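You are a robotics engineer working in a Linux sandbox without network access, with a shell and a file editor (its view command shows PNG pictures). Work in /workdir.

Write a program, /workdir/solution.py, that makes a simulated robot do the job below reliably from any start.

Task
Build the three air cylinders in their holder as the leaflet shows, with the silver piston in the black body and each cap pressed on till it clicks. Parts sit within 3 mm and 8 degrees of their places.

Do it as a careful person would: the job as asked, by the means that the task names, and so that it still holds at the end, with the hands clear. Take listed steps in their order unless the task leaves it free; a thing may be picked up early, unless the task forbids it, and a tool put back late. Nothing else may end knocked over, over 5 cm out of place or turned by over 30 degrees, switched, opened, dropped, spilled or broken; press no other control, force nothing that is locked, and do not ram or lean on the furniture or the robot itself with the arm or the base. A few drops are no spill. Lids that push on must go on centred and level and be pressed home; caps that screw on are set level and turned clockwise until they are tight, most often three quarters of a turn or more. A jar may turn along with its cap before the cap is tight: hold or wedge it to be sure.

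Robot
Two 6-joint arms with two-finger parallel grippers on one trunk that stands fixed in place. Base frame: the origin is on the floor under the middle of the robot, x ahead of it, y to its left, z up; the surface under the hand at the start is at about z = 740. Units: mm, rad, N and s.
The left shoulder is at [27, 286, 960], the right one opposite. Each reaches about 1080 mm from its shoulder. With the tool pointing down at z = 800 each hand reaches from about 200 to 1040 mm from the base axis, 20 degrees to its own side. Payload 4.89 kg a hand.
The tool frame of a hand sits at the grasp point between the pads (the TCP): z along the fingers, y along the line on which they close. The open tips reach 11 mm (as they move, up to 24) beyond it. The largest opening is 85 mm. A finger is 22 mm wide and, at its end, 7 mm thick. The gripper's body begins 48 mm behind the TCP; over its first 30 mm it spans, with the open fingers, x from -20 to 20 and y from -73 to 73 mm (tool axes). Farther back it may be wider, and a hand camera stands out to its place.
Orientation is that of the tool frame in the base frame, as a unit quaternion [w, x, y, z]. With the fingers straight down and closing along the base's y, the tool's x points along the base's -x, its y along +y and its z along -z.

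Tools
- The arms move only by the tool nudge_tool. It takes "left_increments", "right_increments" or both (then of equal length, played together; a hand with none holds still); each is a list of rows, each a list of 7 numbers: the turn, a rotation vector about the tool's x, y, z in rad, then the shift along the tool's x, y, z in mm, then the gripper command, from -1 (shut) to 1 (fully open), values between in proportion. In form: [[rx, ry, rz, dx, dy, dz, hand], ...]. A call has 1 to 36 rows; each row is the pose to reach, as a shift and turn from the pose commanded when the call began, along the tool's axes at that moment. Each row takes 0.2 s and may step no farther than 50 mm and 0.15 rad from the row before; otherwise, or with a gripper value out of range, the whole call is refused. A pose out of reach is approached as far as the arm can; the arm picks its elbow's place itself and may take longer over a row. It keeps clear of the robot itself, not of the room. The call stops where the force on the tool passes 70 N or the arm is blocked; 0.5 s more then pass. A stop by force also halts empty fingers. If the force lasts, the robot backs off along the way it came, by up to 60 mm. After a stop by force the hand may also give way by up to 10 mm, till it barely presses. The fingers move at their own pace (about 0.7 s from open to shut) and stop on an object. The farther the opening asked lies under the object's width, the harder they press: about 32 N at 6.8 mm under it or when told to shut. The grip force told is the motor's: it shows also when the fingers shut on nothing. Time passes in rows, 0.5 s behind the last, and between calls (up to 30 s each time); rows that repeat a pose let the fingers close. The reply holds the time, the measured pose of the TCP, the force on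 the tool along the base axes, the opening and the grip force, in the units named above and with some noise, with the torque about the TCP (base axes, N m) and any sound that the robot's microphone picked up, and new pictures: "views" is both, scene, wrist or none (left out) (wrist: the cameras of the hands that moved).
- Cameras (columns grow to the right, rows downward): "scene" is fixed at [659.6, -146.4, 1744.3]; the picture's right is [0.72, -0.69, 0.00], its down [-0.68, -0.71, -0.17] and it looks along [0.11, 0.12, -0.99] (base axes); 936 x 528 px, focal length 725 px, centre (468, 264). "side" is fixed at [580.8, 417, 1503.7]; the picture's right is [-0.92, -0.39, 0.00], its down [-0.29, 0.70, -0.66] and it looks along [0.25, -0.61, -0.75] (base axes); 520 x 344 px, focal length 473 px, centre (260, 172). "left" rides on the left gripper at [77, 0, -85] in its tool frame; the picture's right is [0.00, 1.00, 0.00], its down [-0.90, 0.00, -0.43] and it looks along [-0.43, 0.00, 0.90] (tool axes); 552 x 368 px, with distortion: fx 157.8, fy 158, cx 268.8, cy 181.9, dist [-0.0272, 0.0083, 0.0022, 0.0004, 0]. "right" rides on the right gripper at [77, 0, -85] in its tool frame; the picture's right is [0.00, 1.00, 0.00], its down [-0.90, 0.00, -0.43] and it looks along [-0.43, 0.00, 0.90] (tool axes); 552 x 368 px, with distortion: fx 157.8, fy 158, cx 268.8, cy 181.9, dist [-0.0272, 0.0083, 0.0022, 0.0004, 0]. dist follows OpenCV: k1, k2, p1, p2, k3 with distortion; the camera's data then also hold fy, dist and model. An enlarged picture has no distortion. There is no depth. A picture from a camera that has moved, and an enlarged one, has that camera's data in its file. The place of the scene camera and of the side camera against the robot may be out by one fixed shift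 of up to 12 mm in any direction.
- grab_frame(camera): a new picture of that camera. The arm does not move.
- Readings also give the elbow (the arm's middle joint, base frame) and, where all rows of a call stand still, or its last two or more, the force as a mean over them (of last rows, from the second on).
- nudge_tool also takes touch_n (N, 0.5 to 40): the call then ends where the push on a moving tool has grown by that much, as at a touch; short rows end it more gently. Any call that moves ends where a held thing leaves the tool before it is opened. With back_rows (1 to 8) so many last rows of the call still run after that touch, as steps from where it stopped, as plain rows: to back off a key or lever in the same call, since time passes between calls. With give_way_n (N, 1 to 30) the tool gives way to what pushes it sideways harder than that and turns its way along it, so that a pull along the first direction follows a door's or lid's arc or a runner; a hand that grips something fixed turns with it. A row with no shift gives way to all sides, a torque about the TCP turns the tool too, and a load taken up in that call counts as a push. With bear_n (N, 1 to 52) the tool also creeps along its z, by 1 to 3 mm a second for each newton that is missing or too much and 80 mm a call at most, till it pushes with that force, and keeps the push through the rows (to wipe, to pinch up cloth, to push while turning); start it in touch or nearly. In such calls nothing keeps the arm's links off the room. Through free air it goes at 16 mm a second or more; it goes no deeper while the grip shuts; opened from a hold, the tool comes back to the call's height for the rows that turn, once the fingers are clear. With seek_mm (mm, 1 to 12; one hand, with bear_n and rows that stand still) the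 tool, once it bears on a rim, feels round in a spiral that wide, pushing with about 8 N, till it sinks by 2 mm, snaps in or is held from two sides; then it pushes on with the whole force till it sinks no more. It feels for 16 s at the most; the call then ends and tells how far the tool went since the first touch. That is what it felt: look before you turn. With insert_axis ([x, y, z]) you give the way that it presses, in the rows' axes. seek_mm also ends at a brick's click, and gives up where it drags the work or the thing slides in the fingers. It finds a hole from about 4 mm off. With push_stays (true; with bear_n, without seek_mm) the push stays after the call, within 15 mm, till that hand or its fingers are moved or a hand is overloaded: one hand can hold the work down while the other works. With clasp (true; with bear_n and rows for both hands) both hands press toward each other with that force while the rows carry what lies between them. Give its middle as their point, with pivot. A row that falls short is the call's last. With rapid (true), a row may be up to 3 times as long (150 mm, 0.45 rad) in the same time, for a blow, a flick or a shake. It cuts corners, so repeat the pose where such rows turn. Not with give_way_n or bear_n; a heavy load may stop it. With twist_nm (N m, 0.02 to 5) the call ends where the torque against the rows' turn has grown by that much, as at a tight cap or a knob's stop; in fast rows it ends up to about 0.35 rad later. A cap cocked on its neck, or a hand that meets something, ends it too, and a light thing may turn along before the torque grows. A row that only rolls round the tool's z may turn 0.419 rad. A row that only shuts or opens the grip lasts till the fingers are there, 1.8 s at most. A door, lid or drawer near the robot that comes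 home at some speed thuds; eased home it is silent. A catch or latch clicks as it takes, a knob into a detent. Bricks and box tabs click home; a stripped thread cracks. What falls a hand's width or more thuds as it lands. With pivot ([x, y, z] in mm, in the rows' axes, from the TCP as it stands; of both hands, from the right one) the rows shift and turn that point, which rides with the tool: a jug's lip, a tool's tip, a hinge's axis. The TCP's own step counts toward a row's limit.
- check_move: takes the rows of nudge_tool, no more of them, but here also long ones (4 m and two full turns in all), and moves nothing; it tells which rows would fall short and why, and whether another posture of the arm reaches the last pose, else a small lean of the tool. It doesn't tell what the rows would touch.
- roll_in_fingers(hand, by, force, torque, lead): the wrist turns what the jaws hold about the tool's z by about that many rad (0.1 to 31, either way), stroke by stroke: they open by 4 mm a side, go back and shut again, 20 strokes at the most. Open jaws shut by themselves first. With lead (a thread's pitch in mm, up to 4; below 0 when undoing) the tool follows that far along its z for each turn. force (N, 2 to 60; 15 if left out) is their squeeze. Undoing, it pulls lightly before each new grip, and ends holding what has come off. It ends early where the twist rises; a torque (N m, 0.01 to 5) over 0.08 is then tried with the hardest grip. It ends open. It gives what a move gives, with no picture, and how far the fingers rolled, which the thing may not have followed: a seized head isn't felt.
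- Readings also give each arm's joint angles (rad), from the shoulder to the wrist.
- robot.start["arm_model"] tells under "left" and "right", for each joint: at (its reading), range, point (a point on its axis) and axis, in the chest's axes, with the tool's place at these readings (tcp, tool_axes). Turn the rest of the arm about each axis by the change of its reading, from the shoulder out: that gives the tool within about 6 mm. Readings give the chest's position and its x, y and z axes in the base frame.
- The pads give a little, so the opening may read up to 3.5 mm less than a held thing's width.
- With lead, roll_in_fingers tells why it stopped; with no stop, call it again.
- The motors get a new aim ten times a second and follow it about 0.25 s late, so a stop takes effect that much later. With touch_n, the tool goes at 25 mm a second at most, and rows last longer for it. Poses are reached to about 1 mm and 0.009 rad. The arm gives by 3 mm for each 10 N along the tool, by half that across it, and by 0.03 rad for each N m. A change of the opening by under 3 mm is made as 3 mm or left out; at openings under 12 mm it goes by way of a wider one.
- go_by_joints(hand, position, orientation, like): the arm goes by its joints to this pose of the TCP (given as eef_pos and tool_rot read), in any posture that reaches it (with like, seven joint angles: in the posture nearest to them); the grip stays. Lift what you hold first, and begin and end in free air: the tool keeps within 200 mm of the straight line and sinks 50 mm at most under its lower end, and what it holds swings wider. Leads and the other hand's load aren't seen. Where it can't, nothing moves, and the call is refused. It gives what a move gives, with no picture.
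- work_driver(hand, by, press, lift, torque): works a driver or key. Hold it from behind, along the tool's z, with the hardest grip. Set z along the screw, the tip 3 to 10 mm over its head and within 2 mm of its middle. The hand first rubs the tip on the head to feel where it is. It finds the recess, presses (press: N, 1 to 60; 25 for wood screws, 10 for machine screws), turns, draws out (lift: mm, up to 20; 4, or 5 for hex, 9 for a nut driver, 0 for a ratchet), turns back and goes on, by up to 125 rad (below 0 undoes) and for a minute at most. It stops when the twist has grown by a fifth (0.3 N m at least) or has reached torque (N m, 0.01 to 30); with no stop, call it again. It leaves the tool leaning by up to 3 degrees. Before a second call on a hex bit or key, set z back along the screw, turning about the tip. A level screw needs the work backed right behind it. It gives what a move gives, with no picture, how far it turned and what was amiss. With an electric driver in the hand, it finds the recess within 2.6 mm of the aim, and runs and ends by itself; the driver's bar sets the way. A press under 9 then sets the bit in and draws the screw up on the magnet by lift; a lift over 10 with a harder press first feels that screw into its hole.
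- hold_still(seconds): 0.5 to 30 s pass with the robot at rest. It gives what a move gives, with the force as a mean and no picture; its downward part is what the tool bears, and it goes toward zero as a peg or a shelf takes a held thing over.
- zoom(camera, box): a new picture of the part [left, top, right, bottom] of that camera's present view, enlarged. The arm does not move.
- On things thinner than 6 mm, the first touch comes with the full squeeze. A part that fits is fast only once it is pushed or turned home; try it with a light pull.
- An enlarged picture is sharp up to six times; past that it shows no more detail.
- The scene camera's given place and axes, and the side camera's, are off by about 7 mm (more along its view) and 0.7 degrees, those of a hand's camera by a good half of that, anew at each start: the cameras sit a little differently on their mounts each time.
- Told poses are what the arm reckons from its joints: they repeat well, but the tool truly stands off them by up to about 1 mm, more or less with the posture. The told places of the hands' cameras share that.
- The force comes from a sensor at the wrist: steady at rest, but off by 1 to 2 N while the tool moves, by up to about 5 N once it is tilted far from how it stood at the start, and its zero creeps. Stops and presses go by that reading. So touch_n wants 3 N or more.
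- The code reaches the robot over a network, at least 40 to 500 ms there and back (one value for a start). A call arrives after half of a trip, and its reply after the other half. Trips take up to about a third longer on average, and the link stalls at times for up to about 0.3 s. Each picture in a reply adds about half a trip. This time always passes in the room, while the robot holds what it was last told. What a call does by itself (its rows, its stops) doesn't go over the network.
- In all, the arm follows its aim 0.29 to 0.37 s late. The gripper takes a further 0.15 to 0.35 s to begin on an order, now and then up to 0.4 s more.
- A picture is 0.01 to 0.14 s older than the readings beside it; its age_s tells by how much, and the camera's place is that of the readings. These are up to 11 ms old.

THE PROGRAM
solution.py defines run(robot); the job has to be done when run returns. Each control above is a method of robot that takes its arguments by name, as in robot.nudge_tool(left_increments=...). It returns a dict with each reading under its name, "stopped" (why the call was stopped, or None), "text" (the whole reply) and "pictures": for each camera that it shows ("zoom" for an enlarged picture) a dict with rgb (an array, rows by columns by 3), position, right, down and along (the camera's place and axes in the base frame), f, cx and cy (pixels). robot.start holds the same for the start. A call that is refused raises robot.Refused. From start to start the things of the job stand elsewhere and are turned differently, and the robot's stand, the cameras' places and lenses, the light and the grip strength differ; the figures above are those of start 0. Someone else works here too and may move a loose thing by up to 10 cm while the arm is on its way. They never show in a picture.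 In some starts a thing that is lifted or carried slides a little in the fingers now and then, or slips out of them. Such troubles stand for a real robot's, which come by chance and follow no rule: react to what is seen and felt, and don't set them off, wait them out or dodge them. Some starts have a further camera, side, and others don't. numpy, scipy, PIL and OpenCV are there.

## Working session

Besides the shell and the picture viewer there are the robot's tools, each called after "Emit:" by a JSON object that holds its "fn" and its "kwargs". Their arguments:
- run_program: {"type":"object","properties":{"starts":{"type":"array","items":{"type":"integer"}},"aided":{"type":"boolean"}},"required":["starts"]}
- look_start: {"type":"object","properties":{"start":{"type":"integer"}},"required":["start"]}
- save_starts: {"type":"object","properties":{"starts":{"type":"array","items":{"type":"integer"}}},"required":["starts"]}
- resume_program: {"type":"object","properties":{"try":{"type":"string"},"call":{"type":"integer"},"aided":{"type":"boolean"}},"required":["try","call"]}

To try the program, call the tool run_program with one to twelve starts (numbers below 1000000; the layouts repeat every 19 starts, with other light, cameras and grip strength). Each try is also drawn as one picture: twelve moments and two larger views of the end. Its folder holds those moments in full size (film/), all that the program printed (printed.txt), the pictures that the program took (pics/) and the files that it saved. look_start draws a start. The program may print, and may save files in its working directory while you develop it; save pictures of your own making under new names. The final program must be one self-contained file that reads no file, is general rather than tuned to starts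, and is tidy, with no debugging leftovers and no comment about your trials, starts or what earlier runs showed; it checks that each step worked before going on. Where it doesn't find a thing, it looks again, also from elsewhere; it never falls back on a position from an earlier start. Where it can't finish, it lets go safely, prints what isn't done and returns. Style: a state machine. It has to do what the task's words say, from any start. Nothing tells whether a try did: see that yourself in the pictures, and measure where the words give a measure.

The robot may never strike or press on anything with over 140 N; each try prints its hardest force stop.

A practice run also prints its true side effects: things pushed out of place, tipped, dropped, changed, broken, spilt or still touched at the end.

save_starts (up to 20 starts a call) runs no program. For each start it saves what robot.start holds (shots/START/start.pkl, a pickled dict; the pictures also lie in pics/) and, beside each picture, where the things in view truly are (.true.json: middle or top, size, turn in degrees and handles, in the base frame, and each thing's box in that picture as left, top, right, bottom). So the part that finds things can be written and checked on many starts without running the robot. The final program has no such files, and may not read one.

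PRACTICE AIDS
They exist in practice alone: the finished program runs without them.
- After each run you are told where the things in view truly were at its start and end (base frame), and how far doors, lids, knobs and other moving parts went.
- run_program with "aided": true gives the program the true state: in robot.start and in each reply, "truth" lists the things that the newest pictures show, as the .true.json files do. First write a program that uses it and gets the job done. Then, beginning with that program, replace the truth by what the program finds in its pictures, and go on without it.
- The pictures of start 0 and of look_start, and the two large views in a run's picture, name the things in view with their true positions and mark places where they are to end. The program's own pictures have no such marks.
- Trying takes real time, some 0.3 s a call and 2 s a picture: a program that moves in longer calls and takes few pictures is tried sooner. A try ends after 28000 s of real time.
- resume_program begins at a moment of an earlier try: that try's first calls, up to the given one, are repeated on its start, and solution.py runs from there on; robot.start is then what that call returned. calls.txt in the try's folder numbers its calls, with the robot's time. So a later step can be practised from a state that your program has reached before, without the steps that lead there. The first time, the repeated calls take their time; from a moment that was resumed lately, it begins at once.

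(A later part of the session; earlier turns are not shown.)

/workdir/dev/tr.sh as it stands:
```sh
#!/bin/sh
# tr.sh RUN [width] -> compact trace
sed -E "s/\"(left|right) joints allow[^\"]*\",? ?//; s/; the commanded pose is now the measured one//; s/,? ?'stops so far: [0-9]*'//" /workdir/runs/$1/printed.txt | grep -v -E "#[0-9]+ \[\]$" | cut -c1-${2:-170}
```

Emit:
{"fn": "run_program", "kwargs": {"starts": [40,41,42,43,44,45,46,47]}}

```text
start 40: the program ran to its end; ended at 544 s after 248 calls; force stops 0; side effects: none; picture: runs/009_start40/film.png
truly, at the start (base frame, mm): red cylinder body middle [734.0, 193.0, 752.0], turned 169.0 degrees; black piston middle [648.0, 92.0, 760.0], turned -174.0 degrees; return spring middle [861.0, 161.0, 748.0], turned -140.0 degrees; black cylinder body middle [928.0, 178.0, 752.0], turned -88.0 degrees; silver piston middle [931.0, 108.0, 760.0], turned 122.0 degrees; return spring middle [914.0, -282.0, 748.0], turned -45.0 degrees; silver cylinder body middle [834.0, -367.0, 752.0], turned 41.0 degrees; black piston middle [779.0, -231.0, 760.0], turned -52.0 degrees; return spring middle [653.0, -170.0, 748.0], turned 147.0 degrees; blue cylinder cap middle [898.0, 17.0, 747.0], turned -54.0 degrees; blue cylinder cap middle [773.0, -172.0, 747.0], turned -69.0 degrees; blue cylinder cap middle [755.0, 29.0, 747.0], turned 94.0 degrees; folded teal t-shirt middle [796.0, 499.0, 792.0], turned -90.0 degrees
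truly, at the end (base frame, mm): red cylinder body middle [841.0, 10.0, 762.0], turned 161.0 degrees; black piston middle [841.0, 11.0, 774.0], turned 175.0 degrees; return spring middle [839.0, -129.0, 768.0], turned -156.0 degrees; black cylinder body middle [841.0, -60.0, 762.0], turned -105.0 degrees; silver piston middle [841.0, -60.0, 774.0], turned 111.0 degrees; return spring middle [842.0, -60.0, 768.0], turned -30.0 degrees; silver cylinder body middle [840.0, -130.0, 762.0], turned 54.0 degrees; black piston middle [839.0, -129.0, 774.0], turned -51.0 degrees; return spring middle [841.0, 11.0, 768.0], turned 151.0 degrees; blue cylinder cap middle [840.0, -130.0, 779.0], turned -51.0 degrees; blue cylinder cap middle [841.0, -60.0, 779.0], turned -63.0 degrees; blue cylinder cap middle [841.0, 10.0, 779.0], turned 95.0 degrees
0.78)]
  321 #145 spring0 locate right lean 0.00 yaw 0.40 cost 0 [ 653. -170.  748.] ssp:1.00 -> PICK
  329 #149 spring0 pick gap 15.0
  333 #153 spring0 align slid [0.1  0.09 0.14] tilt 0.0 score 1.12 goal [-0.12  0.5   0.09]
  345 #155 spring0 insert off [ -0.18  -0.46 767.78]
  345 #160 spring0 verify [([-0.5, 0.7], 0.96), ([-0.4, 1.1], 0.74), ([-0.8, 1.3], 1.17)]
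  352 #161 spring1 locate right lean 0.00 yaw 0.16 cost 0 [ 914. -282.  748.] ssp:1.11 -> PICK
  360 #165 spring1 pick gap 15.0
  363 #169 spring1 align slid [0.11 0.03 0.16] tilt -0.0 score 1.08 goal [1.58 0.53 0.01]
  376 #171 spring1 insert off [  0.42  -0.05 768.97]
  376 #176 spring1 verify [([0.6, 0.2], 0.92), ([1.2, 0.3], 0.89), ([1.6, 0.3], 1.12)]
  389 #177 spring2 locate left lean 0.20 yaw -0.31 cost 12 [862. 162. 748.] ssp:1.00 -> PICK
  397 #182 spring2 pick gap 15.0
  401 #186 spring2 align slid [0.01 0.29 0.03] tilt -0.0 score 1.08 goal [0.24 0.25 0.07]
  413 #188 spring2 insert off [  0.45  -0.05 767.63]
  413 #193 spring2 verify [([-0.6, 0.3], 0.92), ([-0.8, 0.6], 0.77), ([-0.6, 0.5], 1.12)]
  419 #194 cap0 locate left lean 0.00 yaw -0.51 cost 0 [756.  29. 747.] cca:0.96 -> PICK
  432 #198 cap0 pick gap 40.1
  435 #202 cap0 align slid [-0.17  0.61  0.14] tilt 0.1 score 0.97 goal [-0.25  1.25 -0.26]
  444 #204 cap0 insert off [  0.37  -0.2  771.66]
      #207 ['heard: snap']
  450 #207 cap0 press off [  0.37  -0.2  771.66]
  450 #210 cap0 verify [([0.9, 0.4], 0.98), ([0.6, 1.1], 0.8), ([-0.8, 1.3], 1.17), ([0.7, 0.5], 0.97)]
  462 #211 cap1 locate right lean 0.00 yaw 0.34 cost 0 [ 773. -171.  747.] cca:0.98 -> PICK
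  475 #216 cap1 pick gap 40.1
  478 #220 cap1 align slid [-0.16  0.33  0.04] tilt 0.1 score 0.90 goal [1.58 0.66 0.1 ]
  487 #222 cap1 insert off [  0.3    0.31 771.96]
      #225 ['heard: snap']
  493 #225 cap1 press off [  0.3    0.31 771.96]
  493 #228 cap1 verify [([1.0, 0.4], 0.94), ([1.1, 0.4], 0.98), ([1.6, 0.3], 1.12), ([0.7, 0.4], 0.94)]
  499 #229 cap2 locate right lean 0.15 yaw 0.22 cost 10 [898.  17. 747.] cca:0.93 -> PICK
  518 #233 cap2 pick gap 39.4
  521 #237 cap2 align slid [0.13 0.39 0.21] tilt 0.1 score 0.94 goal [-0.99  0.64  0.08]
  531 #239 cap2 insert off [  0.4    0.48 771.82]
      #243 ['heard: snap']
  538 #243 cap2 press off [  0.4    0.48 771.82]
  538 #246 cap2 verify [([0.1, 0.7], 0.96), ([-0.7, 0.9], 0.79), ([-0.6, 0.5], 1.12), ([-0.1, 0.7], 0.98)]
  544 #247  finish 
All three cylinders are built, and each cap clicked.
wall 966 cpu 97

start 41: the program ran to its end; ended at 1301 s after 488 calls; force stops 0; side effects: none; picture: runs/009_start41/film.png
truly, at the start (base frame, mm): red cylinder body middle [713.0, 185.0, 752.0], turned -95.0 degrees; black piston middle [918.0, 62.0, 760.0], turned -121.0 degrees; return spring middle [819.0, 102.0, 748.0], turned 148.0 degrees; black cylinder body middle [828.0, 156.0, 752.0], turned 125.0 degrees; silver piston middle [885.0, -55.0, 760.0], turned 40.0 degrees; return spring middle [720.0, -297.0, 748.0], turned 11.0 degrees; silver cylinder body middle [768.0, -358.0, 752.0], turned 110.0 degrees; black piston middle [921.0, -278.0, 760.0], turned 126.0 degrees; return spring middle [905.0, -339.0, 748.0], turned 157.0 degrees; blue cylinder cap middle [753.0, -20.0, 747.0], turned -30.0 degrees; blue cylinder cap middle [766.0, -188.0, 747.0], turned 58.0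 degrees; blue cylinder cap middle [664.0, -158.0, 747.0], turned -42.0 degrees; folded teal t-shirt middle [796.0, 449.0, 792.0], turned -90.0 degrees; folded teal t-shirt middle [804.0, 449.0, 771.0], turned -89.0 degrees; folded teal t-shirt middle [792.0, 454.0, 750.0], turned -91.0 degrees
truly, at the end (base frame, mm): red cylinder body middle [841.0, -41.0, 762.0], turned -117.0 degrees; black piston middle [840.0, -180.0, 774.0], turned -136.0 degrees; return spring middle [841.0, -41.0, 768.0], turned 152.0 degrees; black cylinder body middle [840.0, -110.0, 763.0], turned 110.0 degrees; silver piston middle [970.0, -69.0, 747.0], turned 170.0 degrees; return spring middle [720.0, -297.0, 748.0], turned 11.0 degrees; silver cylinder body middle [841.0, -181.0, 762.0], turned 121.0 degrees; black piston middle [840.0, -41.0, 774.0], turned 143.0 degrees; return spring middle [841.0, -181.0, 768.0], turned 154.0 degrees; blue cylinder cap middle [841.0, -41.0, 779.0], turned -33.0 degrees; blue cylinder cap middle [766.0, -188.0, 747.0], turned 58.0 degrees; blue cylinder cap middle [841.0, -181.0, 779.0], turned -49.0 degrees
:0.50 ssp:0.41 | strays [974. -95.]
 1099 #398 silver piston1 search cca:0.96 cca:0.92 cca:0.83 spi/121:1.00 ssp:1.02 bpi:0.90 spi/123:0.97 ssp:0.92 ssp:0.89 spi/161:0.66 ssp:0.50 ssp:0.41 | strays [974. -95.]
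Setback in choose: no silver piston is within sight and reach
 1106 #400 silver piston1 recover 
 1106 #401 silver piston1 skip 
 1112 #401 black piston2 locate left lean 0.35 yaw -0.40 cost 21 [918.  61. 760.] bpi:0.92 -> PICK
 1125 #405 black piston2 pick gap 10.1
 1129 #409 black piston2 align slid [-0.03 -0.14  0.17] tilt -0.0 score 0.97 goal [-0.03 -0.38 -0.05]
 1142 #411 black piston2 insert off [  0.02   0.05 753.51]
 1142 #416 black piston2 verify [([0.0, -0.2], 0.93), ([-0.4, -0.1], 0.84)]
 1149 #417 spring0 locate left lean 0.00 yaw -0.40 cost 0 [818. 101. 748.] ssp:1.02 -> PICK
 1158 #421 spring0 pick gap 14.9
 1161 #425 spring0 align slid [-0.05 -0.21 -0.05] tilt 0.0 score 1.04 goal [ 1.19  0.07 -0.47]
 1173 #427 spring0 insert off [ -0.01  -0.58 768.5 ]
 1173 #432 spring0 verify [([0.2, 0.0], 0.94), ([0.2, -0.4], 0.67), ([0.1, -0.0], 1.1)]
 1188 #433 spring2 locate right lean 0.00 yaw 0.10 cost 0 [ 906. -338.  748.] ssp:1.03 -> PICK
 1197 #438 spring2 pick gap 14.9
 1200 #442 spring2 align slid [ 0.06 -0.11  0.09] tilt -0.0 score 1.06 goal [ 0.1   0.04 -0.08]
 1214 #444 spring2 insert off [  0.32   0.28 768.46]
 1214 #450 spring2 verify [([0.1, -0.7], 0.95), ([-0.0, -0.5], 0.82), ([0.4, -1.1], 1.14)]
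 1220 #451 cap0 locate right lean 0.00 yaw 0.52 cost 0 [753. -20. 747.] cca:0.96 -> PICK
 1234 #455 cap0 pick gap 40.1
 1236 #459 cap0 align slid [-0.49 -0.01 -0.07] tilt 0.1 score 0.97 goal [ 0.31 -0.16  0.2 ]
 1245 #461 cap0 insert off [ -0.19   0.12 771.76]
      #464 ['heard: snap']
 1252 #464 cap0 press off [ -0.19   0.12 771.76]
 1252 #467 cap0 verify [([1.0, -0.2], 0.95), ([0.2, -0.3], 0.87), ([0.1, -0.0], 1.1), ([0.7, -0.3], 0.98)]
 1258 #468 cap2 locate right lean 0.00 yaw 0.41 cost 0 [ 664. -157.  747.] cca:0.96 -> PICK
 1273 #472 cap2 pick gap 39.6
 1276 #476 cap2 align slid [-0.07 -0.21  0.1 ] tilt 0.0 score 0.94 goal [ 0.18 -0.57 -0.03]
 1288 #478 cap2 insert off [ -0.04  -0.03 771.82]
      #483 ['heard: snap']
 1295 #483 cap2 press off [ -0.04  -0.03 771.82]
 1295 #486 cap2 verify [([0.9, -0.2], 0.97), ([0.2, -0.1], 0.84), ([0.4, -1.1], 1.14), ([0.7, -0.3], 0.96)]
 1301 #487  finish 
Not done: silver piston of the middle cylinder.
Not done: spring of the middle cylinder.
Not done: cap of the middle cylinder.
wall 2456 cpu 492

start 42: the program ran to its end; ended at 443 s after 236 calls; force stops 0; side effects: none; picture: runs/009_start42/film.png
truly, at the start (base frame, mm): red cylinder body middle [714.0, -78.0, 752.0], turned 170.0 degrees; black piston middle [806.0, 156.0, 760.0], turned 60.0 degrees; return spring middle [838.0, 116.0, 748.0], turned 25.0 degrees; black cylinder body middle [719.0, 206.0, 752.0], turned 32.0 degrees; silver piston middle [761.0, 113.0, 760.0], turned -180.0 degrees; return spring middle [719.0, 68.0, 748.0], turned 29.0 degrees; silver cylinder body middle [746.0, -294.0, 752.0], turned -135.0 degrees; black piston middle [796.0, -401.0, 760.0], turned 73.0 degrees; return spring middle [624.0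, -256.0, 748.0], turned 128.0 degrees; blue cylinder cap middle [762.0, 16.0, 747.0], turned -27.0 degrees; blue cylinder cap middle [730.0, -219.0, 747.0], turned -108.0 degrees; blue cylinder cap middle [911.0, -7.0, 747.0], turned 34.0 degrees
truly, at the end (base frame, mm): red cylinder body middle [840.0, 10.0, 762.0], turned -144.0 degrees; black piston middle [839.0, -130.0, 774.0], turned 44.0 degrees; return spring middle [839.0, -129.0, 768.0], turned 21.0 degrees; black cylinder body middle [840.0, -61.0, 762.0], turned 13.0 degrees; silver piston middle [840.0, -61.0, 774.0], turned 168.0 degrees; return spring middle [840.0, 10.0, 768.0], turned 30.0 degrees; silver cylinder body middle [839.0, -130.0, 762.0], turned -123.0 degrees; black piston middle [840.0, 10.0, 774.0], turned 100.0 degrees; return spring middle [840.0, -61.0, 768.0], turned 129.0 degrees; blue cylinder cap middle [840.0, -61.0, 779.0], turned -33.0 degrees; blue cylinder cap middle [840.0, 10.0, 779.0], turned -97.0 degrees; blue cylinder cap middle [839.0, -130.0, 779.0], turned 30.0 degrees
ocate right lean 0.00 yaw 0.64 cost 0 [720.  68. 748.] ssp:1.03 -> PICK
  270 #140 spring0 pick gap 14.8
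  272 #144 spring0 align slid [0.11 0.12 0.19] tilt -0.0 score 1.03 goal [-0.87  0.52  0.02]
  284 #146 spring0 insert off [ -0.15   0.13 768.25]
  284 #151 spring0 verify [([-0.4, 0.1], 0.96), ([-0.7, -0.1], 0.71), ([-0.6, 0.3], 1.11)]
  289 #152 spring1 locate right lean 0.00 yaw 0.28 cost 0 [ 624. -256.  748.] ssp:1.00 -> PICK
  296 #156 spring1 pick gap 14.4
  300 #160 spring1 align slid [0.04 0.2  0.03] tilt -0.0 score 1.05 goal [-0.73 -0.5  -0.06]
  311 #162 spring1 insert off [  0.49  -0.01 768.09]
  311 #167 spring1 verify [([-0.4, -0.6], 0.94), ([-0.6, -0.8], 0.83), ([-0.8, -0.8], 1.03)]
  315 #168 spring2 locate right lean 0.15 yaw 0.60 cost 9 [838. 116. 749.] ssp:0.98 -> PICK
  322 #172 spring2 pick gap 14.8
  326 #176 spring2 align slid [0.17 0.14 0.28] tilt 0.0 score 1.08 goal [-0.49 -0.65 -0.05]
  336 #178 spring2 insert off [  0.16   0.17 767.48]
  336 #183 spring2 verify [([-0.7, 0.1], 0.91), ([-0.8, -0.3], 0.75), ([-0.8, -0.5], 1.02)]
  342 #184 cap0 locate right lean 0.00 yaw 0.29 cost 0 [ 729. -219.  747.] cca:0.96 -> PICK
  354 #188 cap0 pick gap 39.5
  357 #192 cap0 align slid [-0.64  0.06  0.26] tilt 0.1 score 0.94 goal [-0.5  -0.12  0.04]
  365 #194 cap0 insert off [  0.08   0.19 771.63]
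      #197 ['heard: snap']
  371 #197 cap0 press off [  0.08   0.19 771.63]
  371 #200 cap0 verify [([0.5, 0.4], 0.97), ([-0.4, -0.0], 0.78), ([-0.6, 0.3], 1.11), ([0.2, 0.3], 0.96)]
  376 #201 cap1 locate right lean 0.00 yaw 0.56 cost 0 [762.  17. 747.] cca:0.96 -> PICK
  387 #205 cap1 pick gap 40.1
  390 #209 cap1 align slid [-0.03  0.16  0.16] tilt 0.1 score 0.92 goal [-0.57 -1.02  0.06]
  398 #211 cap1 insert off [  0.51   0.02 771.51]
      #214 ['heard: snap']
  404 #214 cap1 press off [  0.51   0.02 771.51]
  404 #217 cap1 verify [([0.5, -0.4], 0.96), ([-0.1, -1.0], 0.91), ([-0.8, -0.8], 1.03), ([0.3, -0.6], 0.96)]
  408 #218 cap2 locate right lean 0.15 yaw 0.45 cost 9 [911.  -7. 748.] cca:0.97 -> PICK
  421 #222 cap2 pick gap 39.5
  424 #226 cap2 align slid [-0.31  0.32  0.23] tilt 0.1 score 0.96 goal [-0.31 -0.08  0.1 ]
  431 #228 cap2 insert off [ -0.37   0.75 771.9 ]
      #231 ['heard: snap']
  438 #231 cap2 press off [ -0.37   0.75 771.9 ]
  438 #234 cap2 verify [([-0.1, 0.6], 0.92), ([-0.8, 0.4], 0.86), ([-0.8, -0.5], 1.02), ([-0.4, 0.6], 0.97)]
  443 #235  finish 
All three cylinders are built, and each cap clicked.
wall 856 cpu 94

start 43: the program ran to its end; ended at 618 s after 303 calls; force stops 0; side effects: none; picture: runs/009_start43/film.png
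truly, at the start (base frame, mm): red cylinder body middle [763.0, -132.0, 752.0], turned 70.0 degrees; black piston middle [751.0, 92.0, 760.0], turned 32.0 degrees; return spring middle [791.0, 161.0, 748.0], turned 54.0 degrees; black cylinder body middle [810.0, 86.0, 752.0], turned -115.0 degrees; silver piston middle [892.0, 105.0, 760.0], turned 67.0 degrees; return spring middle [774.0, -290.0, 748.0], turned -99.0 degrees; silver cylinder body middle [910.0, -397.0, 752.0], turned -91.0 degrees; black piston middle [687.0, -378.0, 760.0], turned 41.0 degrees; return spring middle [781.0, -74.0, 748.0], turned -51.0 degrees; blue cylinder cap middle [668.0, -61.0, 747.0], turned 50.0 degrees; blue cylinder cap middle [1019.0, -484.0, 747.0], turned 56.0 degrees; blue cylinder cap middle [813.0, 8.0, 747.0], turned 106.0 degrees; folded teal t-shirt middle [796.0, 399.0, 792.0], turned -90.0 degrees
truly, at the end (base frame, mm): red cylinder body middle [841.0, -90.0, 762.0], turned 67.0 degrees; black piston middle [841.0, -91.0, 774.0], turned 20.0 degrees; return spring middle [841.0, -230.0, 768.0], turned 23.0 degrees; black cylinder body middle [840.0, -160.0, 762.0], turned -132.0 degrees; silver piston middle [840.0, -159.0, 774.0], turned 48.0 degrees; return spring middle [841.0, -90.0, 768.0], turned -83.0 degrees; silver cylinder body middle [840.0, -230.0, 762.0], turned -21.0 degrees; black piston middle [841.0, -229.0, 774.0], turned 52.0 degrees; blue cylinder cap middle [841.0, -90.0, 779.0], turned 38.0 degrees; blue cylinder cap middle [840.0, -230.0, 779.0], turned 73.0 degrees; blue cylinder cap middle [840.0, -160.0, 779.0], turned 130.0 degrees; folded teal t-shirt middle [796.0, 399.0, 792.0], turned -90.0 degrees
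 locate right lean 0.00 yaw 0.18 cost 0 [ 774. -290.  748.] ssp:1.02 -> PICK
  413 #203 spring0 pick gap 14.3
  417 #207 spring0 align slid [-0.09  0.03 -0.07] tilt -0.0 score 1.05 goal [ 0.    0.86 -0.01]
  429 #209 spring0 insert off [  0.11  -0.33 768.09]
  429 #214 spring0 verify [([-0.6, 0.6], 0.94), ([-0.5, 1.1], 0.7), ([0.0, 0.7], 1.11)]
  434 #215 spring1 locate right lean 0.00 yaw 0.32 cost 0 [780. -74. 749.] ssp:1.02 -> PICK
  442 #219 spring1 pick gap 14.3
  444 #223 spring1 align slid [-0.01 -0.02  0.01] tilt -0.0 score 1.10 goal [-0.27 -0.19 -0.08]
  456 #225 spring1 insert off [  0.73   0.44 768.52]
  456 #230 spring1 verify [([-0.2, 0.3], 0.92), ([-0.1, 0.3], 0.86), ([-0.6, -0.4], 1.06)]
  462 #231 spring2 locate right lean 0.10 yaw 0.67 cost 6 [791. 161. 748.] ssp:1.01 -> PICK
  470 #235 spring2 pick gap 14.7
  475 #239 spring2 align slid [ 0.   -0.07  0.04] tilt 0.0 score 1.05 goal [ 0.26 -0.22 -0.1 ]
  487 #241 spring2 insert off [  0.43  -0.01 768.25]
  487 #246 spring2 verify [([-0.7, 0.4], 0.92), ([-0.4, 0.6], 0.84), ([0.1, -0.0], 1.06)]
  494 #247 cap0 locate right lean 0.00 yaw 0.53 cost 0 [668. -61. 747.] cca:0.96 -> PICK
  507 #251 cap0 pick gap 39.2
  510 #255 cap0 align slid [-0.4   0.09  0.4 ] tilt 0.1 score 0.93 goal [-0.02  3.25 -0.07]
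  519 #257 cap0 insert off [  0.11   0.31 774.29]
      #265 ['heard: snap']
  536 #260 cap0 press off [  0.11   0.31 774.29]
  536 #267 cap0 verify [([0.9, 0.1], 0.86), ([0.2, -0.1], 0.74), ([0.0, 0.7], 1.11), ([0.7, -0.1], 0.96)]
  541 #268 cap1 locate right lean 0.00 yaw -0.13 cost 1 [813.   8. 747.] cca:0.95 -> PICK
  554 #272 cap1 pick gap 39.6
  558 #276 cap1 align slid [-0.41 -0.2   0.36] tilt 0.1 score 0.94 goal [-0.23  0.2  -0.27]
  566 #278 cap1 insert off [ -0.42   0.63 771.55]
      #281 ['heard: snap']
  573 #281 cap1 press off [ -0.42   0.63 771.55]
  573 #284 cap1 verify [([0.6, 0.8], 0.96), ([0.5, 0.9], 0.87), ([-0.6, -0.4], 1.06), ([0.5, 0.9], 0.95)]
  579 #285 cap2 locate right lean 0.25 yaw -0.07 cost 15 [1019. -484.  747.] cca:0.95 -> PICK
  592 #289 cap2 pick gap 40.0
  597 #293 cap2 align slid [-0.42 -0.21  0.12] tilt 0.2 score 0.91 goal [ 0.09  0.69 -0.03]
  605 #295 cap2 insert off [  0.28   0.34 771.91]
      #298 ['heard: snap']
  612 #298 cap2 press off [  0.28   0.34 771.91]
  612 #301 cap2 verify [([0.5, 0.7], 0.95), ([0.6, 1.2], 0.87), ([0.1, -0.0], 1.06), ([0.7, 0.8], 0.97)]
  618 #302  finish 
All three cylinders are built, and each cap clicked.
wall 1366 cpu 134

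start 44: the program ran to its end; ended at 656 s after 350 calls; force stops 0; side effects: none; picture: runs/009_start44/film.png
truly, at the start (base frame, mm): red cylinder body middle [760.0, -65.0, 752.0], turned -57.0 degrees; black piston middle [795.0, 80.0, 760.0], turned 24.0 degrees; return spring middle [729.0, 231.0, 748.0], turned -84.0 degrees; black cylinder body middle [783.0, 153.0, 752.0], turned 14.0 degrees; silver piston middle [889.0, -86.0, 760.0], turned -166.0 degrees; return spring middle [931.0, -70.0, 748.0], turned 60.0 degrees; silver cylinder body middle [745.0, -144.0, 752.0], turned -31.0 degrees; black piston middle [686.0, -216.0, 760.0], turned 63.0 degrees; return spring middle [665.0, 46.0, 748.0], turned -14.0 degrees; blue cylinder cap middle [892.0, -286.0, 747.0], turned -49.0 degrees; blue cylinder cap middle [685.0, -316.0, 747.0], turned 50.0 degrees; blue cylinder cap middle [634.0, -113.0, 747.0], turned -179.0 degrees; folded teal t-shirt middle [796.0, 499.0, 792.0], turned -90.0 degrees
truly, at the end (base frame, mm): red cylinder body middle [841.0, 9.0, 762.0], turned -8.0 degrees; black piston middle [841.0, 10.0, 774.0], turned 20.0 degrees; return spring middle [841.0, -60.0, 768.0], turned -111.0 degrees; black cylinder body middle [841.0, -60.0, 762.0], turned 116.0 degrees; silver piston middle [841.0, -60.0, 774.0], turned -164.0 degrees; return spring middle [839.0, -131.0, 768.0], turned 54.0 degrees; silver cylinder body middle [840.0, -130.0, 762.0], turned -42.0 degrees; black piston middle [839.0, -131.0, 774.0], turned 64.0 degrees; return spring middle [841.0, 10.0, 768.0], turned -19.0 degrees; blue cylinder cap middle [841.0, -60.0, 779.0], turned -33.0 degrees; blue cylinder cap middle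 [841.0, 9.0, 779.0], turned 74.0 degrees; blue cylinder cap middle [840.0, -130.0, 779.0], turned 174.0 degrees
locate right lean 0.00 yaw 0.66 cost 0 [665.  46. 748.] ssp:1.03 -> PICK
  470 #252 spring0 pick gap 14.7
  474 #256 spring0 align slid [0.14 0.02 0.21] tilt -0.0 score 1.07 goal [0.43 0.36 0.39]
  484 #258 spring0 insert off [  0.27   0.45 768.38]
  484 #263 spring0 verify [([0.2, 0.2], 0.97), ([0.5, 0.5], 0.8), ([0.1, 0.6], 1.06)]
  495 #264 spring1 locate left lean 0.05 yaw -0.27 cost 3 [730. 232. 748.] ssp:0.99 -> PICK
  501 #269 spring1 pick gap 14.4
  505 #273 spring1 align slid [-0.08  0.2  -0.05] tilt 0.0 score 0.97 goal [ 1.39 -0.74  0.03]
  516 #275 spring1 insert off [  0.37  -0.14 767.8 ]
  516 #280 spring1 verify [([0.4, -0.0], 0.96), ([0.8, -0.3], 0.86), ([0.8, -0.5], 1.14)]
  527 #281 spring2 locate right lean 0.15 yaw 0.38 cost 9 [931. -69. 749.] ssp:1.07 -> PICK
  534 #286 spring2 pick gap 14.4
  537 #290 spring2 align slid [ 0.02 -0.06  0.07] tilt -0.0 score 1.02 goal [-1.   -0.27  0.3 ]
  548 #292 spring2 insert off [  0.23  -0.2  767.8 ]
  548 #297 spring2 verify [([-0.9, -0.0], 0.92), ([-1.3, -0.3], 0.76), ([-1.3, 0.0], 1.14)]
  553 #298 cap0 locate right lean 0.00 yaw 0.17 cost 0 [ 685. -315.  748.] cca:0.96 -> PICK
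  565 #302 cap0 pick gap 39.2
  570 #306 cap0 align slid [-0.59  0.47  0.14] tilt 0.1 score 0.94 goal [ 1.99 -0.64  0.38]
  577 #308 cap0 insert off [ -0.81   0.49 771.8 ]
      #311 ['heard: snap']
  583 #311 cap0 press off [ -0.81   0.49 771.8 ]
  583 #314 cap0 verify [([0.7, -0.3], 0.95), ([0.5, -0.4], 0.88), ([0.1, 0.6], 1.06), ([0.5, -0.4], 0.97)]
  588 #315 cap1 locate right lean 0.00 yaw 0.16 cost 0 [ 892. -286.  748.] cca:0.95 -> PICK
  600 #319 cap1 pick gap 40.0
  604 #323 cap1 align slid [-0.04  0.41  0.15] tilt 0.1 score 0.94 goal [ 0.82 -0.21  0.35]
  611 #325 cap1 insert off [  0.18  -0.09 771.89]
      #328 ['heard: snap']
  617 #328 cap1 press off [  0.18  -0.09 771.89]
  617 #331 cap1 verify [([1.0, 0.1], 0.95), ([0.9, -0.2], 0.89), ([0.8, -0.5], 1.14), ([0.8, -0.0], 0.97)]
  622 #332 cap2 locate right lean 0.00 yaw 0.49 cost 0 [ 634. -113.  747.] cca:0.95 -> PICK
  634 #336 cap2 pick gap 40.0
  638 #340 cap2 align slid [-0.14  0.71 -0.07] tilt 0.0 score 0.94 goal [-1.26 -0.21  0.29]
  645 #342 cap2 insert off [  0.17   0.16 771.94]
      #345 ['heard: snap']
  651 #345 cap2 press off [  0.17   0.16 771.94]
  651 #348 cap2 verify [([-0.1, -0.1], 0.95), ([-0.9, -0.7], 0.76), ([-1.3, 0.0], 1.14), ([-0.4, -0.2], 0.96)]
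  656 #349  finish 
All three cylinders are built, and each cap clicked.
wall 1339 cpu 182

start 45: the program ran to its end; ended at 602 s after 294 calls; force stops 0; side effects: none; picture: runs/009_start45/film.png
truly, at the start (base frame, mm): red cylinder body middle [899.0, 103.0, 752.0], turned -99.0 degrees; black piston middle [777.0, 36.0, 760.0], turned 41.0 degrees; return spring middle [920.0, 247.0, 748.0], turned -43.0 degrees; black cylinder body middle [845.0, 227.0, 752.0], turned -35.0 degrees; silver piston middle [896.0, 154.0, 760.0], turned 159.0 degrees; return spring middle [679.0, -75.0, 748.0], turned -22.0 degrees; silver cylinder body middle [742.0, 156.0, 752.0], turned -33.0 degrees; black piston middle [666.0, -247.0, 760.0], turned 97.0 degrees; return spring middle [777.0, -1.0, 748.0], turned 89.0 degrees; blue cylinder cap middle [663.0, 129.0, 747.0], turned 155.0 degrees; blue cylinder cap middle [782.0, -168.0, 747.0], turned 155.0 degrees; blue cylinder cap middle [935.0, 40.0, 747.0], turned 103.0 degrees; folded teal t-shirt middle [796.0, 549.0, 792.0], turned -90.0 degrees; folded teal t-shirt middle [804.0, 549.0, 771.0], turned -89.0 degrees; folded teal t-shirt middle [792.0, 554.0, 750.0], turned -91.0 degrees
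truly, at the end (base frame, mm): red cylinder body middle [840.0, 60.0, 762.0], turned -149.0 degrees; black piston middle [841.0, 60.0, 774.0], turned 45.0 degrees; return spring middle [841.0, 60.0, 768.0], turned -63.0 degrees; black cylinder body middle [841.0, -10.0, 762.0], turned -51.0 degrees; silver piston middle [841.0, -10.0, 774.0], turned 147.0 degrees; return spring middle [841.0, -10.0, 768.0], turned -13.0 degrees; silver cylinder body middle [840.0, -79.0, 762.0], turned -21.0 degrees; black piston middle [840.0, -79.0, 774.0], turned 107.0 degrees; return spring middle [840.0, -78.0, 768.0], turned 106.0 degrees; blue cylinder cap middle [840.0, 60.0, 779.0], turned 156.0 degrees; blue cylinder cap middle [841.0, -10.0, 779.0], turned 163.0 degrees; blue cylinder cap middle [840.0, -79.0, 780.0], turned 106.0 degrees
-0.4, -1.3], 1.07)]
  385 #189 spring1 locate left lean 0.00 yaw -0.67 cost 0 [679. -75. 748.] ssp:1.00 -> PICK
  392 #193 spring1 pick gap 14.8
  395 #197 spring1 align slid [-0.02  0.06 -0.01] tilt -0.0 score 1.05 goal [0.2  0.14 0.03]
  406 #199 spring1 insert off [  0.31   0.31 769.8 ]
  406 #204 spring1 verify [([0.0, -0.2], 0.93), ([0.3, 0.1], 0.86), ([0.3, 0.0], 1.12)]
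  417 #205 spring2 locate right lean 0.00 yaw 0.40 cost 0 [778.  -1. 749.] ssp:1.01 -> PICK
  424 #210 spring2 pick gap 14.8
  427 #214 spring2 align slid [0.01 0.08 0.07] tilt 0.0 score 1.03 goal [1.13 1.07 0.13]
  438 #216 spring2 insert off [  0.55   0.14 768.08]
  438 #221 spring2 verify [([0.5, 0.8], 0.92), ([0.5, 1.2], 0.8), ([0.7, 1.6], 1.17)]
  448 #222 cap0 locate left lean 0.00 yaw -0.45 cost 0 [663. 129. 747.] cca:0.94 -> PICK
  460 #227 cap0 pick gap 40.0
  464 #231 cap0 align slid [-0.39  0.41 -0.18] tilt 0.1 score 0.93 goal [2.16 0.24 0.02]
  472 #233 cap0 insert off [  0.25   0.04 786.9 ]
  474 #238 cap0 align slid [ 0.3  -0.12  0.36] tilt 0.1 score 0.92 goal [ 1.22  0.71 -0.  ]
      #243 ['the left tool went since the first touch: [2.1, 0.4, 0.0]']
  497 #240 cap0 insert off [  2.73   0.24 785.97]
  499 #244 cap0 align slid [-0.13  0.17 -0.06] tilt 0.1 score 0.95 goal [ 0.24  0.8  -0.05]
  509 #246 cap0 insert off [  0.88   0.77 773.97]
      #251 ['heard: snap']
  515 #251 cap0 press off [  0.88   0.77 773.97]
  515 #254 cap0 verify [([0.8, 0.1], 0.97), ([0.5, 0.5], 0.77), ([-0.4, -1.3], 1.07), ([0.5, 0.3], 0.97)]
  525 #255 cap1 locate right lean 0.00 yaw 0.34 cost 0 [ 782. -168.  747.] cca:0.97 -> PICK
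  538 #260 cap1 pick gap 38.7
  541 #264 cap1 align slid [0.28 0.4  0.35] tilt 0.1 score 0.94 goal [-0.16 -0.21  0.13]
  548 #266 cap1 insert off [  0.58   0.24 771.54]
      #269 ['heard: snap']
  555 #269 cap1 press off [  0.58   0.24 771.54]
  555 #272 cap1 verify [([0.9, 0.1], 0.95), ([0.8, 0.4], 0.88), ([0.3, 0.0], 1.12), ([0.7, 0.1], 0.98)]
  566 #273 cap2 locate left lean 0.20 yaw -0.41 cost 12 [935.  40. 747.] cca:0.97 -> PICK
  578 #278 cap2 pick gap 39.5
  581 #282 cap2 align slid [-0.21  0.45  0.2 ] tilt 0.1 score 0.97 goal [0.63 1.33 0.17]
  590 #284 cap2 insert off [  0.09  -0.19 771.29]
      #289 ['heard: snap']
  596 #289 cap2 press off [  0.09  -0.19 771.29]
  596 #292 cap2 verify [([0.9, 0.4], 0.97), ([0.1, 1.6], 0.82), ([0.7, 1.6], 1.17), ([0.8, 0.6], 0.97)]
  602 #293  finish 
All three cylinders are built, and each cap clicked.
wall 1118 cpu 138

start 46: the program ran to its end; ended at 542 s after 249 calls; force stops 0; side effects: none; picture: runs/009_start46/film.png
truly, at the start (base frame, mm): red cylinder body middle [769.0, 12.0, 752.0], turned 91.0 degrees; black piston middle [631.0, -66.0, 760.0], turned -112.0 degrees; return spring middle [774.0, -285.0, 748.0], turned 138.0 degrees; black cylinder body middle [702.0, -126.0, 752.0], turned 76.0 degrees; silver piston middle [637.0, -17.0, 760.0], turned -100.0 degrees; return spring middle [855.0, -337.0, 748.0], turned 149.0 degrees; silver cylinder body middle [766.0, -56.0, 752.0], turned 71.0 degrees; black piston middle [917.0, -289.0, 760.0], turned -103.0 degrees; return spring middle [725.0, -192.0, 748.0], turned 65.0 degrees; blue cylinder cap middle [1008.0, 96.0, 747.0], turned 29.0 degrees; blue cylinder cap middle [799.0, -381.0, 747.0], turned 8.0 degrees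; blue cylinder cap middle [708.0, -357.0, 747.0], turned -136.0 degrees; folded teal t-shirt middle [796.0, 399.0, 792.0], turned -90.0 degrees
truly, at the end (base frame, mm): red cylinder body middle [841.0, -91.0, 762.0], turned 128.0 degrees; black piston middle [840.0, -230.0, 774.0], turned -133.0 degrees; return spring middle [840.0, -231.0, 768.0], turned 140.0 degrees; black cylinder body middle [840.0, -159.0, 762.0], turned 67.0 degrees; silver piston middle [840.0, -159.0, 774.0], turned -119.0 degrees; return spring middle [840.0, -159.0, 768.0], turned 160.0 degrees; silver cylinder body middle [840.0, -230.0, 762.0], turned 57.0 degrees; black piston middle [840.0, -90.0, 774.0], turned -89.0 degrees; return spring middle [840.0, -90.0, 768.0], turned 67.0 degrees; blue cylinder cap middle [840.0, -230.0, 779.0], turned 14.0 degrees; blue cylinder cap middle [841.0, -91.0, 779.0], turned 29.0 degrees; blue cylinder cap middle [840.0, -159.0, 779.0], turned -123.0 degrees; folded teal t-shirt middle [796.0, 399.0, 792.0], turned -90.0 degrees
4)]
  321 #146 spring0 locate right lean 0.00 yaw 0.33 cost 0 [ 725. -192.  748.] ssp:1.03 -> PICK
  329 #150 spring0 pick gap 14.9
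  332 #154 spring0 align slid [0.22 0.08 0.28] tilt 0.0 score 1.06 goal [0.33 0.56 0.11]
  345 #156 spring0 insert off [  0.28  -0.27 767.98]
  345 #161 spring0 verify [([0.3, 0.2], 0.94), ([0.1, 0.3], 0.69), ([-0.0, 0.8], 1.15)]
  351 #162 spring1 locate right lean 0.00 yaw 0.10 cost 0 [ 855. -337.  749.] ssp:1.01 -> PICK
  360 #166 spring1 pick gap 14.3
  363 #170 spring1 align slid [0.1  0.03 0.17] tilt -0.0 score 0.99 goal [0.15 0.93 0.13]
  376 #172 spring1 insert off [  0.11  -0.12 768.11]
  376 #177 spring1 verify [([-0.3, 0.8], 0.94), ([-0.3, 1.0], 0.85), ([0.1, 0.7], 1.02)]
  381 #178 spring2 locate right lean 0.00 yaw 0.19 cost 0 [ 774. -284.  749.] ssp:1.01 -> PICK
  390 #182 spring2 pick gap 14.9
  392 #186 spring2 align slid [0.11 0.08 0.18] tilt -0.0 score 1.00 goal [ 0.88  1.06 -0.03]
  405 #188 spring2 insert off [  0.4   0.1 768.3]
  405 #193 spring2 verify [([-0.0, 0.7], 0.88), ([0.3, 0.9], 0.75), ([1.1, 0.9], 1.1)]
  411 #194 cap0 locate right lean 0.00 yaw 0.05 cost 0 [ 799. -380.  747.] cca:0.95 -> PICK
  425 #198 cap0 pick gap 40.0
  429 #202 cap0 align slid [-0.25  0.09  0.26] tilt 0.1 score 0.94 goal [0.16 0.44 0.26]
  438 #204 cap0 insert off [  0.07   0.19 771.17]
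      #207 ['heard: snap']
  445 #207 cap0 press off [  0.07   0.19 771.17]
  445 #210 cap0 verify [([0.8, -0.3], 0.93), ([0.2, -0.1], 0.83), ([-0.0, 0.8], 1.15), ([0.7, -0.4], 0.96)]
  452 #211 cap1 locate right lean 0.00 yaw 0.10 cost 0 [ 708. -356.  747.] cca:0.95 -> PICK
  465 #215 cap1 pick gap 39.7
  469 #219 cap1 align slid [-0.19 -0.04  0.02] tilt 0.0 score 0.93 goal [-0.31  1.26  0.2 ]
  478 #221 cap1 insert off [ -0.33  -0.29 771.66]
      #224 ['heard: snap']
  484 #224 cap1 press off [ -0.33  -0.29 771.66]
  484 #227 cap1 verify [([0.4, 1.1], 0.99), ([0.0, 1.2], 0.91), ([0.1, 0.7], 1.02), ([0.1, 1.1], 0.94)]
  499 #228 cap2 locate left lean 0.45 yaw -0.46 cost 27 [1009.   96.  747.] cca:0.94 -> PICK
  512 #234 cap2 pick gap 39.7
  517 #238 cap2 align slid [-0.16 -0.2   0.24] tilt 0.2 score 0.98 goal [0.66 1.22 0.13]
  526 #240 cap2 insert off [  0.39  -0.44 771.88]
      #243 ['heard: snap']
  533 #243 cap2 press off [  0.39  -0.44 771.88]
  533 #246 cap2 verify [([0.4, 0.6], 0.96), ([-0.2, 0.5], 0.77), ([1.1, 0.9], 1.1), ([0.1, 0.8], 0.93)]
  542 #247  finish 
All three cylinders are built, and each cap clicked.
wall 975 cpu 99

start 47: the program ran to its end; ended at 522 s after 256 calls; force stops 0; side effects: none; picture: runs/009_start47/film.png
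truly, at the start (base frame, mm): red cylinder body middle [951.0, 248.0, 752.0], turned 99.0 degrees; black piston middle [788.0, 185.0, 760.0], turned -91.0 degrees; return spring middle [763.0, 70.0, 748.0], turned -50.0 degrees; black cylinder body middle [683.0, -44.0, 752.0], turned -12.0 degrees; silver piston middle [1004.0, 180.0, 760.0], turned 4.0 degrees; return spring middle [795.0, -361.0, 748.0], turned -15.0 degrees; silver cylinder body middle [907.0, -187.0, 752.0], turned -170.0 degrees; black piston middle [839.0, 102.0, 760.0], turned -71.0 degrees; return spring middle [842.0, -320.0, 748.0], turned 48.0 degrees; blue cylinder cap middle [790.0, -208.0, 747.0], turned -75.0 degrees; blue cylinder cap middle [704.0, -111.0, 747.0], turned -29.0 degrees; blue cylinder cap middle [659.0, -226.0, 747.0], turned -74.0 degrees
truly, at the end (base frame, mm): red cylinder body middle [840.0, 10.0, 762.0], turned 81.0 degrees; black piston middle [840.0, -129.0, 774.0], turned -110.0 degrees; return spring middle [840.0, 11.0, 768.0], turned -49.0 degrees; black cylinder body middle [841.0, -60.0, 762.0], turned -18.0 degrees; silver piston middle [841.0, -60.0, 774.0], turned -14.0 degrees; return spring middle [841.0, -60.0, 768.0], turned 2.0 degrees; silver cylinder body middle [840.0, -130.0, 762.0], turned -165.0 degrees; black piston middle [840.0, 11.0, 774.0], turned -77.0 degrees; return spring middle [839.0, -129.0, 768.0], turned 58.0 degrees; blue cylinder cap middle [840.0, -130.0, 779.0], turned -71.0 degrees; blue cylinder cap middle [840.0, 10.0, 779.0], turned -25.0 degrees; blue cylinder cap middle [841.0, -60.0, 779.0], turned -67.0 degrees
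id [-0.12  0.04 -0.15] tilt -0.0 score 1.01 goal [-0.43  0.98  0.35]
  348 #161 spring0 insert off [ -0.03   0.71 769.32]
  348 #166 spring0 verify [([-0.3, 0.6], 0.94), ([-0.5, 1.0], 0.74), ([-0.4, 0.9], 1.12)]
  354 #167 spring1 locate right lean 0.00 yaw 0.08 cost 0 [ 795. -361.  748.] ssp:0.98 -> PICK
  361 #171 spring1 pick gap 14.7
  366 #175 spring1 align slid [-0.14 -0.04 -0.2 ] tilt -0.0 score 1.03 goal [0.47 0.18 0.09]
  377 #177 spring1 insert off [  0.3   -0.01 769.83]
  377 #182 spring1 verify [([0.3, -0.1], 0.93), ([0.7, 0.4], 0.89), ([0.1, 0.3], 1.04)]
  382 #183 spring2 locate right lean 0.00 yaw 0.13 cost 0 [ 842. -320.  748.] ssp:0.99 -> PICK
  390 #187 spring2 pick gap 14.5
  393 #191 spring2 align slid [-0.07  0.11 -0.07] tilt 0.0 score 1.08 goal [-0.41  0.27  0.01]
  405 #193 spring2 insert off [  0.66   0.39 769.53]
  405 #198 spring2 verify [([-0.2, 0.1], 0.93), ([-0.4, 0.4], 0.77), ([-0.4, 0.2], 1.13)]
  410 #199 cap0 locate right lean 0.00 yaw 0.45 cost 0 [ 704. -110.  747.] cca:0.95 -> PICK
  421 #203 cap0 pick gap 39.7
  424 #207 cap0 align slid [-0.28  0.14  0.23] tilt 0.1 score 0.93 goal [2.6  2.49 0.32]
  431 #209 cap0 insert off [  0.34   0.35 786.37]
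  432 #212 cap0 align slid [-0.3  -0.2   0.29] tilt 0.1 score 0.85 goal [0.02 0.96 0.35]
  440 #214 cap0 insert off [ -0.27   0.15 771.55]
      #217 ['heard: snap']
  446 #217 cap0 press off [ -0.27   0.15 771.55]
  446 #220 cap0 verify [([0.6, 0.8], 0.97), ([-0.2, 1.2], 0.91), ([-0.4, 0.9], 1.12), ([0.3, 0.8], 0.96)]
  452 #221 cap1 locate right lean 0.00 yaw 0.31 cost 0 [ 659. -226.  747.] cca:0.95 -> PICK
  464 #225 cap1 pick gap 39.9
  468 #229 cap1 align slid [-0.16 -0.18 -0.15] tilt 0.0 score 0.93 goal [0.46 0.04 0.24]
  476 #231 cap1 insert off [ -0.33  -0.01 771.82]
      #234 ['heard: snap']
  483 #234 cap1 press off [ -0.33  -0.01 771.82]
  483 #237 cap1 verify [([1.0, 0.1], 0.95), ([0.9, 0.2], 0.91), ([0.1, 0.3], 1.04), ([0.8, 0.1], 0.96)]
  487 #238 cap2 locate right lean 0.00 yaw 0.28 cost 0 [ 790. -208.  747.] cca:0.95 -> PICK
  499 #242 cap2 pick gap 39.9
  502 #246 cap2 align slid [-0.46  0.06 -0.26] tilt 0.1 score 0.86 goal [-0.26  0.53  0.09]
  510 #248 cap2 insert off [  0.43   0.25 772.04]
      #251 ['heard: snap']
  516 #251 cap2 press off [  0.43   0.25 772.04]
  516 #254 cap2 verify [([0.6, 0.6], 0.97), ([-0.3, 0.9], 0.83), ([-0.4, 0.2], 1.13), ([0.3, 0.6], 0.95)]
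  522 #255  finish 
All three cylinders are built, and each cap clicked.
wall 1049 cpu 110
```

```bash
cd /workdir; sh dev/tr.sh 009_start41 210 | sed -n 1,200p | awk '/ search /{n++; if(n>2) next} !/ search /{n=0} {print}' | sed -n 18,75p
```

```text
  251 #96 red body0 insert off [  0.65   0.56 749.63]
  251 #101 red body0 verify [([0.4, 0.5], 0.98)]
  263 #102 black body1 locate left lean 0.15 yaw -0.33 cost 9 [828. 154. 752.] bbo:0.80 -> PICK
  277 #107 black body1 pick gap 39.6
  281 #111 black body1 align slid [-0.48 -0.18 -0.06] tilt -0.0 score 0.93 goal [ 0.43 -0.37 -0.25]
  293 #113 black body1 insert off [  0.26   0.78 749.46]
  293 #118 black body1 verify [([-0.0, 0.2], 0.96)]
  306 #119 silver body2 locate right lean 0.30 yaw -0.02 cost 25 [966. -71. 750.] uth:0.00 -> CHOOSE
  319 #124 silver body2 locate right lean 0.00 yaw 0.09 cost 0 [ 769. -358.  753.] sbo:0.88 -> PICK
  333 #128 silver body2 pick gap 39.6
  337 #132 silver body2 align slid [ 0.08 -0.07  0.23] tilt -0.0 score 0.94 goal [0.34 0.12 0.06]
  349 #134 silver body2 insert off [  0.24  -0.27 749.66]
  349 #139 silver body2 verify [([-0.1, -0.2], 0.96)]
  355 #140 black piston0 locate right lean 0.00 yaw 0.16 cost 0 [ 921. -277.  761.] bpi:0.95 -> PICK
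  367 #144 black piston0 pick gap 10.1
  371 #148 black piston0 align slid [-0.22 -0.24  0.35] tilt -0.2 score 0.96 goal [0.59 0.55 0.08]
  384 #150 black piston0 insert off [  0.02  -0.17 754.  ]
  384 #155 black piston0 verify [([0.5, 0.5], 0.96), ([0.4, 0.4], 0.83)]
  389 #156 silver piston1 survey cca:0.87 cca:0.85 cca:0.84 bpi:0.76 ssp:0.80 ssp:0.76 ssp:0.75 ssp:0.46 ssp:0.40 | strays [966. -71.]
  420 #170 silver piston1 locate right lean 0.60 yaw -0.14 cost 128 [969. -68. 747.] spi/96:0.81 LENGTHWISE -> PICK
  430 #174 silver piston1 pick gap 52.3
Setback in pick: the fingers met something on their way to the silver piston
  432 #177 silver piston1 recover 
  437 #178 silver piston1 survey cca:0.87 cca:0.85 cca:0.85 bpi:0.75 ssp:0.79 ssp:0.78 ssp:0.72 ssp:0.45 ssp:0.43 | strays [966. -71.]
  467 #192 silver piston1 locate right lean 0.60 yaw -0.14 cost 154 [969. -68. 747.] spi/96:0.79 LENGTHWISE -> PICK
  478 #196 silver piston1 pick gap 52.3
Setback in pick: the fingers met something on their way to the silver piston
  480 #199 silver piston1 recover 
  485 #200 silver piston1 survey cca:0.87 cca:0.85 cca:0.85 bpi:0.77 ssp:0.78 ssp:0.74 ssp:0.71 ssp:0.45 | strays [966. -71.]
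  517 #214 silver piston1 locate right lean 0.40 yaw -0.13 cost 188 [969. -68. 747.] spi/96:0.79 LENGTHWISE -> PICK
  527 #218 silver piston1 pick gap 52.3
Setback in pick: the fingers met something on their way to the silver piston
  529 #221 silver piston1 recover 
  534 #222 silver piston1 survey cca:0.87 cca:0.85 cca:0.84 bpi:0.76 ssp:0.81 ssp:0.76 ssp:0.75 ssp:0.45 ssp:0.43 | strays [974. -88.]
  566 #236 silver piston1 locate right lean 0.40 yaw -0.12 cost 208 [970. -68. 747.] spi/96:0.80 LENGTHWISE -> PICK
  578 #240 silver piston1 pick gap 52.3
Setback in pick: the fingers met something on their way to the silver piston
  580 #243 silver piston1 recover 
  585 #244 silver piston1 survey cca:0.87 cca:0.86 cca:0.85 bpi:0.75 ssp:0.80 ssp:0.74 ssp:0.74 ssp:0.46 ssp:0.40 | strays [974. -94.]
  616 #258 silver piston1 locate right lean 0.60 yaw -0.05 cost 77 [974. -94. 750.] uth:0.00 -> CHOOSE
  624 #262 silver piston1 search cca:0.87 cca:0.86 cca:0.85 bpi:0.75 ssp:0.80 ssp:0.74 ssp:0.74 ssp:0.48 | strays [974. -94.]
  630 #264 silver piston1 search cca:0.87 cca:0.86 cca:0.85 bpi:0.75 ssp:0.80 ssp:0.74 ssp:0.74 ssp:0.45 | strays [974. -94.]
  658 #271 silver piston1 locate left lean 0.60 yaw 0.01 cost 48 [1082.  252.  760.] spi/126:0.91 LENGTHWISE -> CHOOSE
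  666 #275 silver piston1 search cca:0.87 cca:0.86 cca:0.85 bpi:0.89 spi/126:0.91 ssp:0.80 spi/123:0.74 ssp:0.74 ssp:0.74 ssp:0.51 ssp:0.41 | strays [974. -94.]
  679 #277 silver piston1 locate left lean 0.20 yaw 0.00 cost 46 [982. 254. 758.] spi/123:0.74 LENGTHWISE -> CHOOSE
  693 #281 silver piston1 search cca:0.94 cca:0.85 cca:0.85 bpi:0.89 spi/126:0.91 ssp:0.80 spi/123:0.74 ssp:0.74 ssp:0.74 ssp:0.51 ssp:0.41 | strays [974. -94.]
  709 #284 silver piston1 search cca:0.93 cca:0.85 cca:0.85 bpi:0.89 spi/126:0.91 ssp:0.94 spi/123:0.74 ssp:0.74 ssp:0.74 ssp:0.51 ssp:0.41 | strays [974. -94.]
  767 #297 silver piston1 locate left lean -0.80 yaw 0.01 cost 12 [586.  97. 751.] spi/95:0.65 -> CHOOSE
  779 #301 silver piston1 search cca:0.97 cca:0.93 cca:0.92 ssp:1.02 bpi:0.89 spi/126:0.91 ssp:0.94 ssp:0.89 spi/123:0.74 spi/95:0.65 ssp:0.51 ssp:0.41 | strays [974. -94.]
  791 #304 silver piston1 search cca:0.97 cca:0.93 cca:0.92 ssp:1.02 bpi:0.89 spi/126:0.91 ssp:0.94 ssp:0.89 spi/123:0.74 spi/95:0.65 ssp:0.51 ssp:0.41 | strays [974. -94.]
Setback in choose: no silver piston is within sight and reach
  867 #326 silver piston1 recover 
  870 #327 silver piston1 survey cca:0.87 cca:0.85 cca:0.84 bpi:0.75 ssp:0.79 ssp:0.76 ssp:0.71 ssp:0.43 ssp:0.43 | strays [974. -95.]
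  904 #341 silver piston1 locate right lean 0.60 yaw -0.05 cost 78 [974. -95. 750.] uth:0.00 -> CHOOSE
  914 #345 silver piston1 search cca:0.87 cca:0.85 cca:0.84 bpi:0.75 ssp:0.79 ssp:0.76 ssp:0.71 ssp:0.43 | strays [974. -95.]
  916 #347 silver piston1 search cca:0.87 cca:0.85 cca:0.84 bpi:0.75 ssp:0.79 ssp:0.76 ssp:0.71 ssp:0.43 | strays [974. -95.]
  941 #353 silver piston1 locate right lean -1.00 yaw 0.62 cost 52 [ 709. -302.  773.] spi/161:0.66 -> CHOOSE
  949 #357 silver piston1 search cca:0.85 cca:0.85 cca:0.84 ssp:1.02 bpi:0.75 ssp:0.79 spi/161:0.66 ssp:0.43 ssp:0.42 | strays [974. -95.]
```

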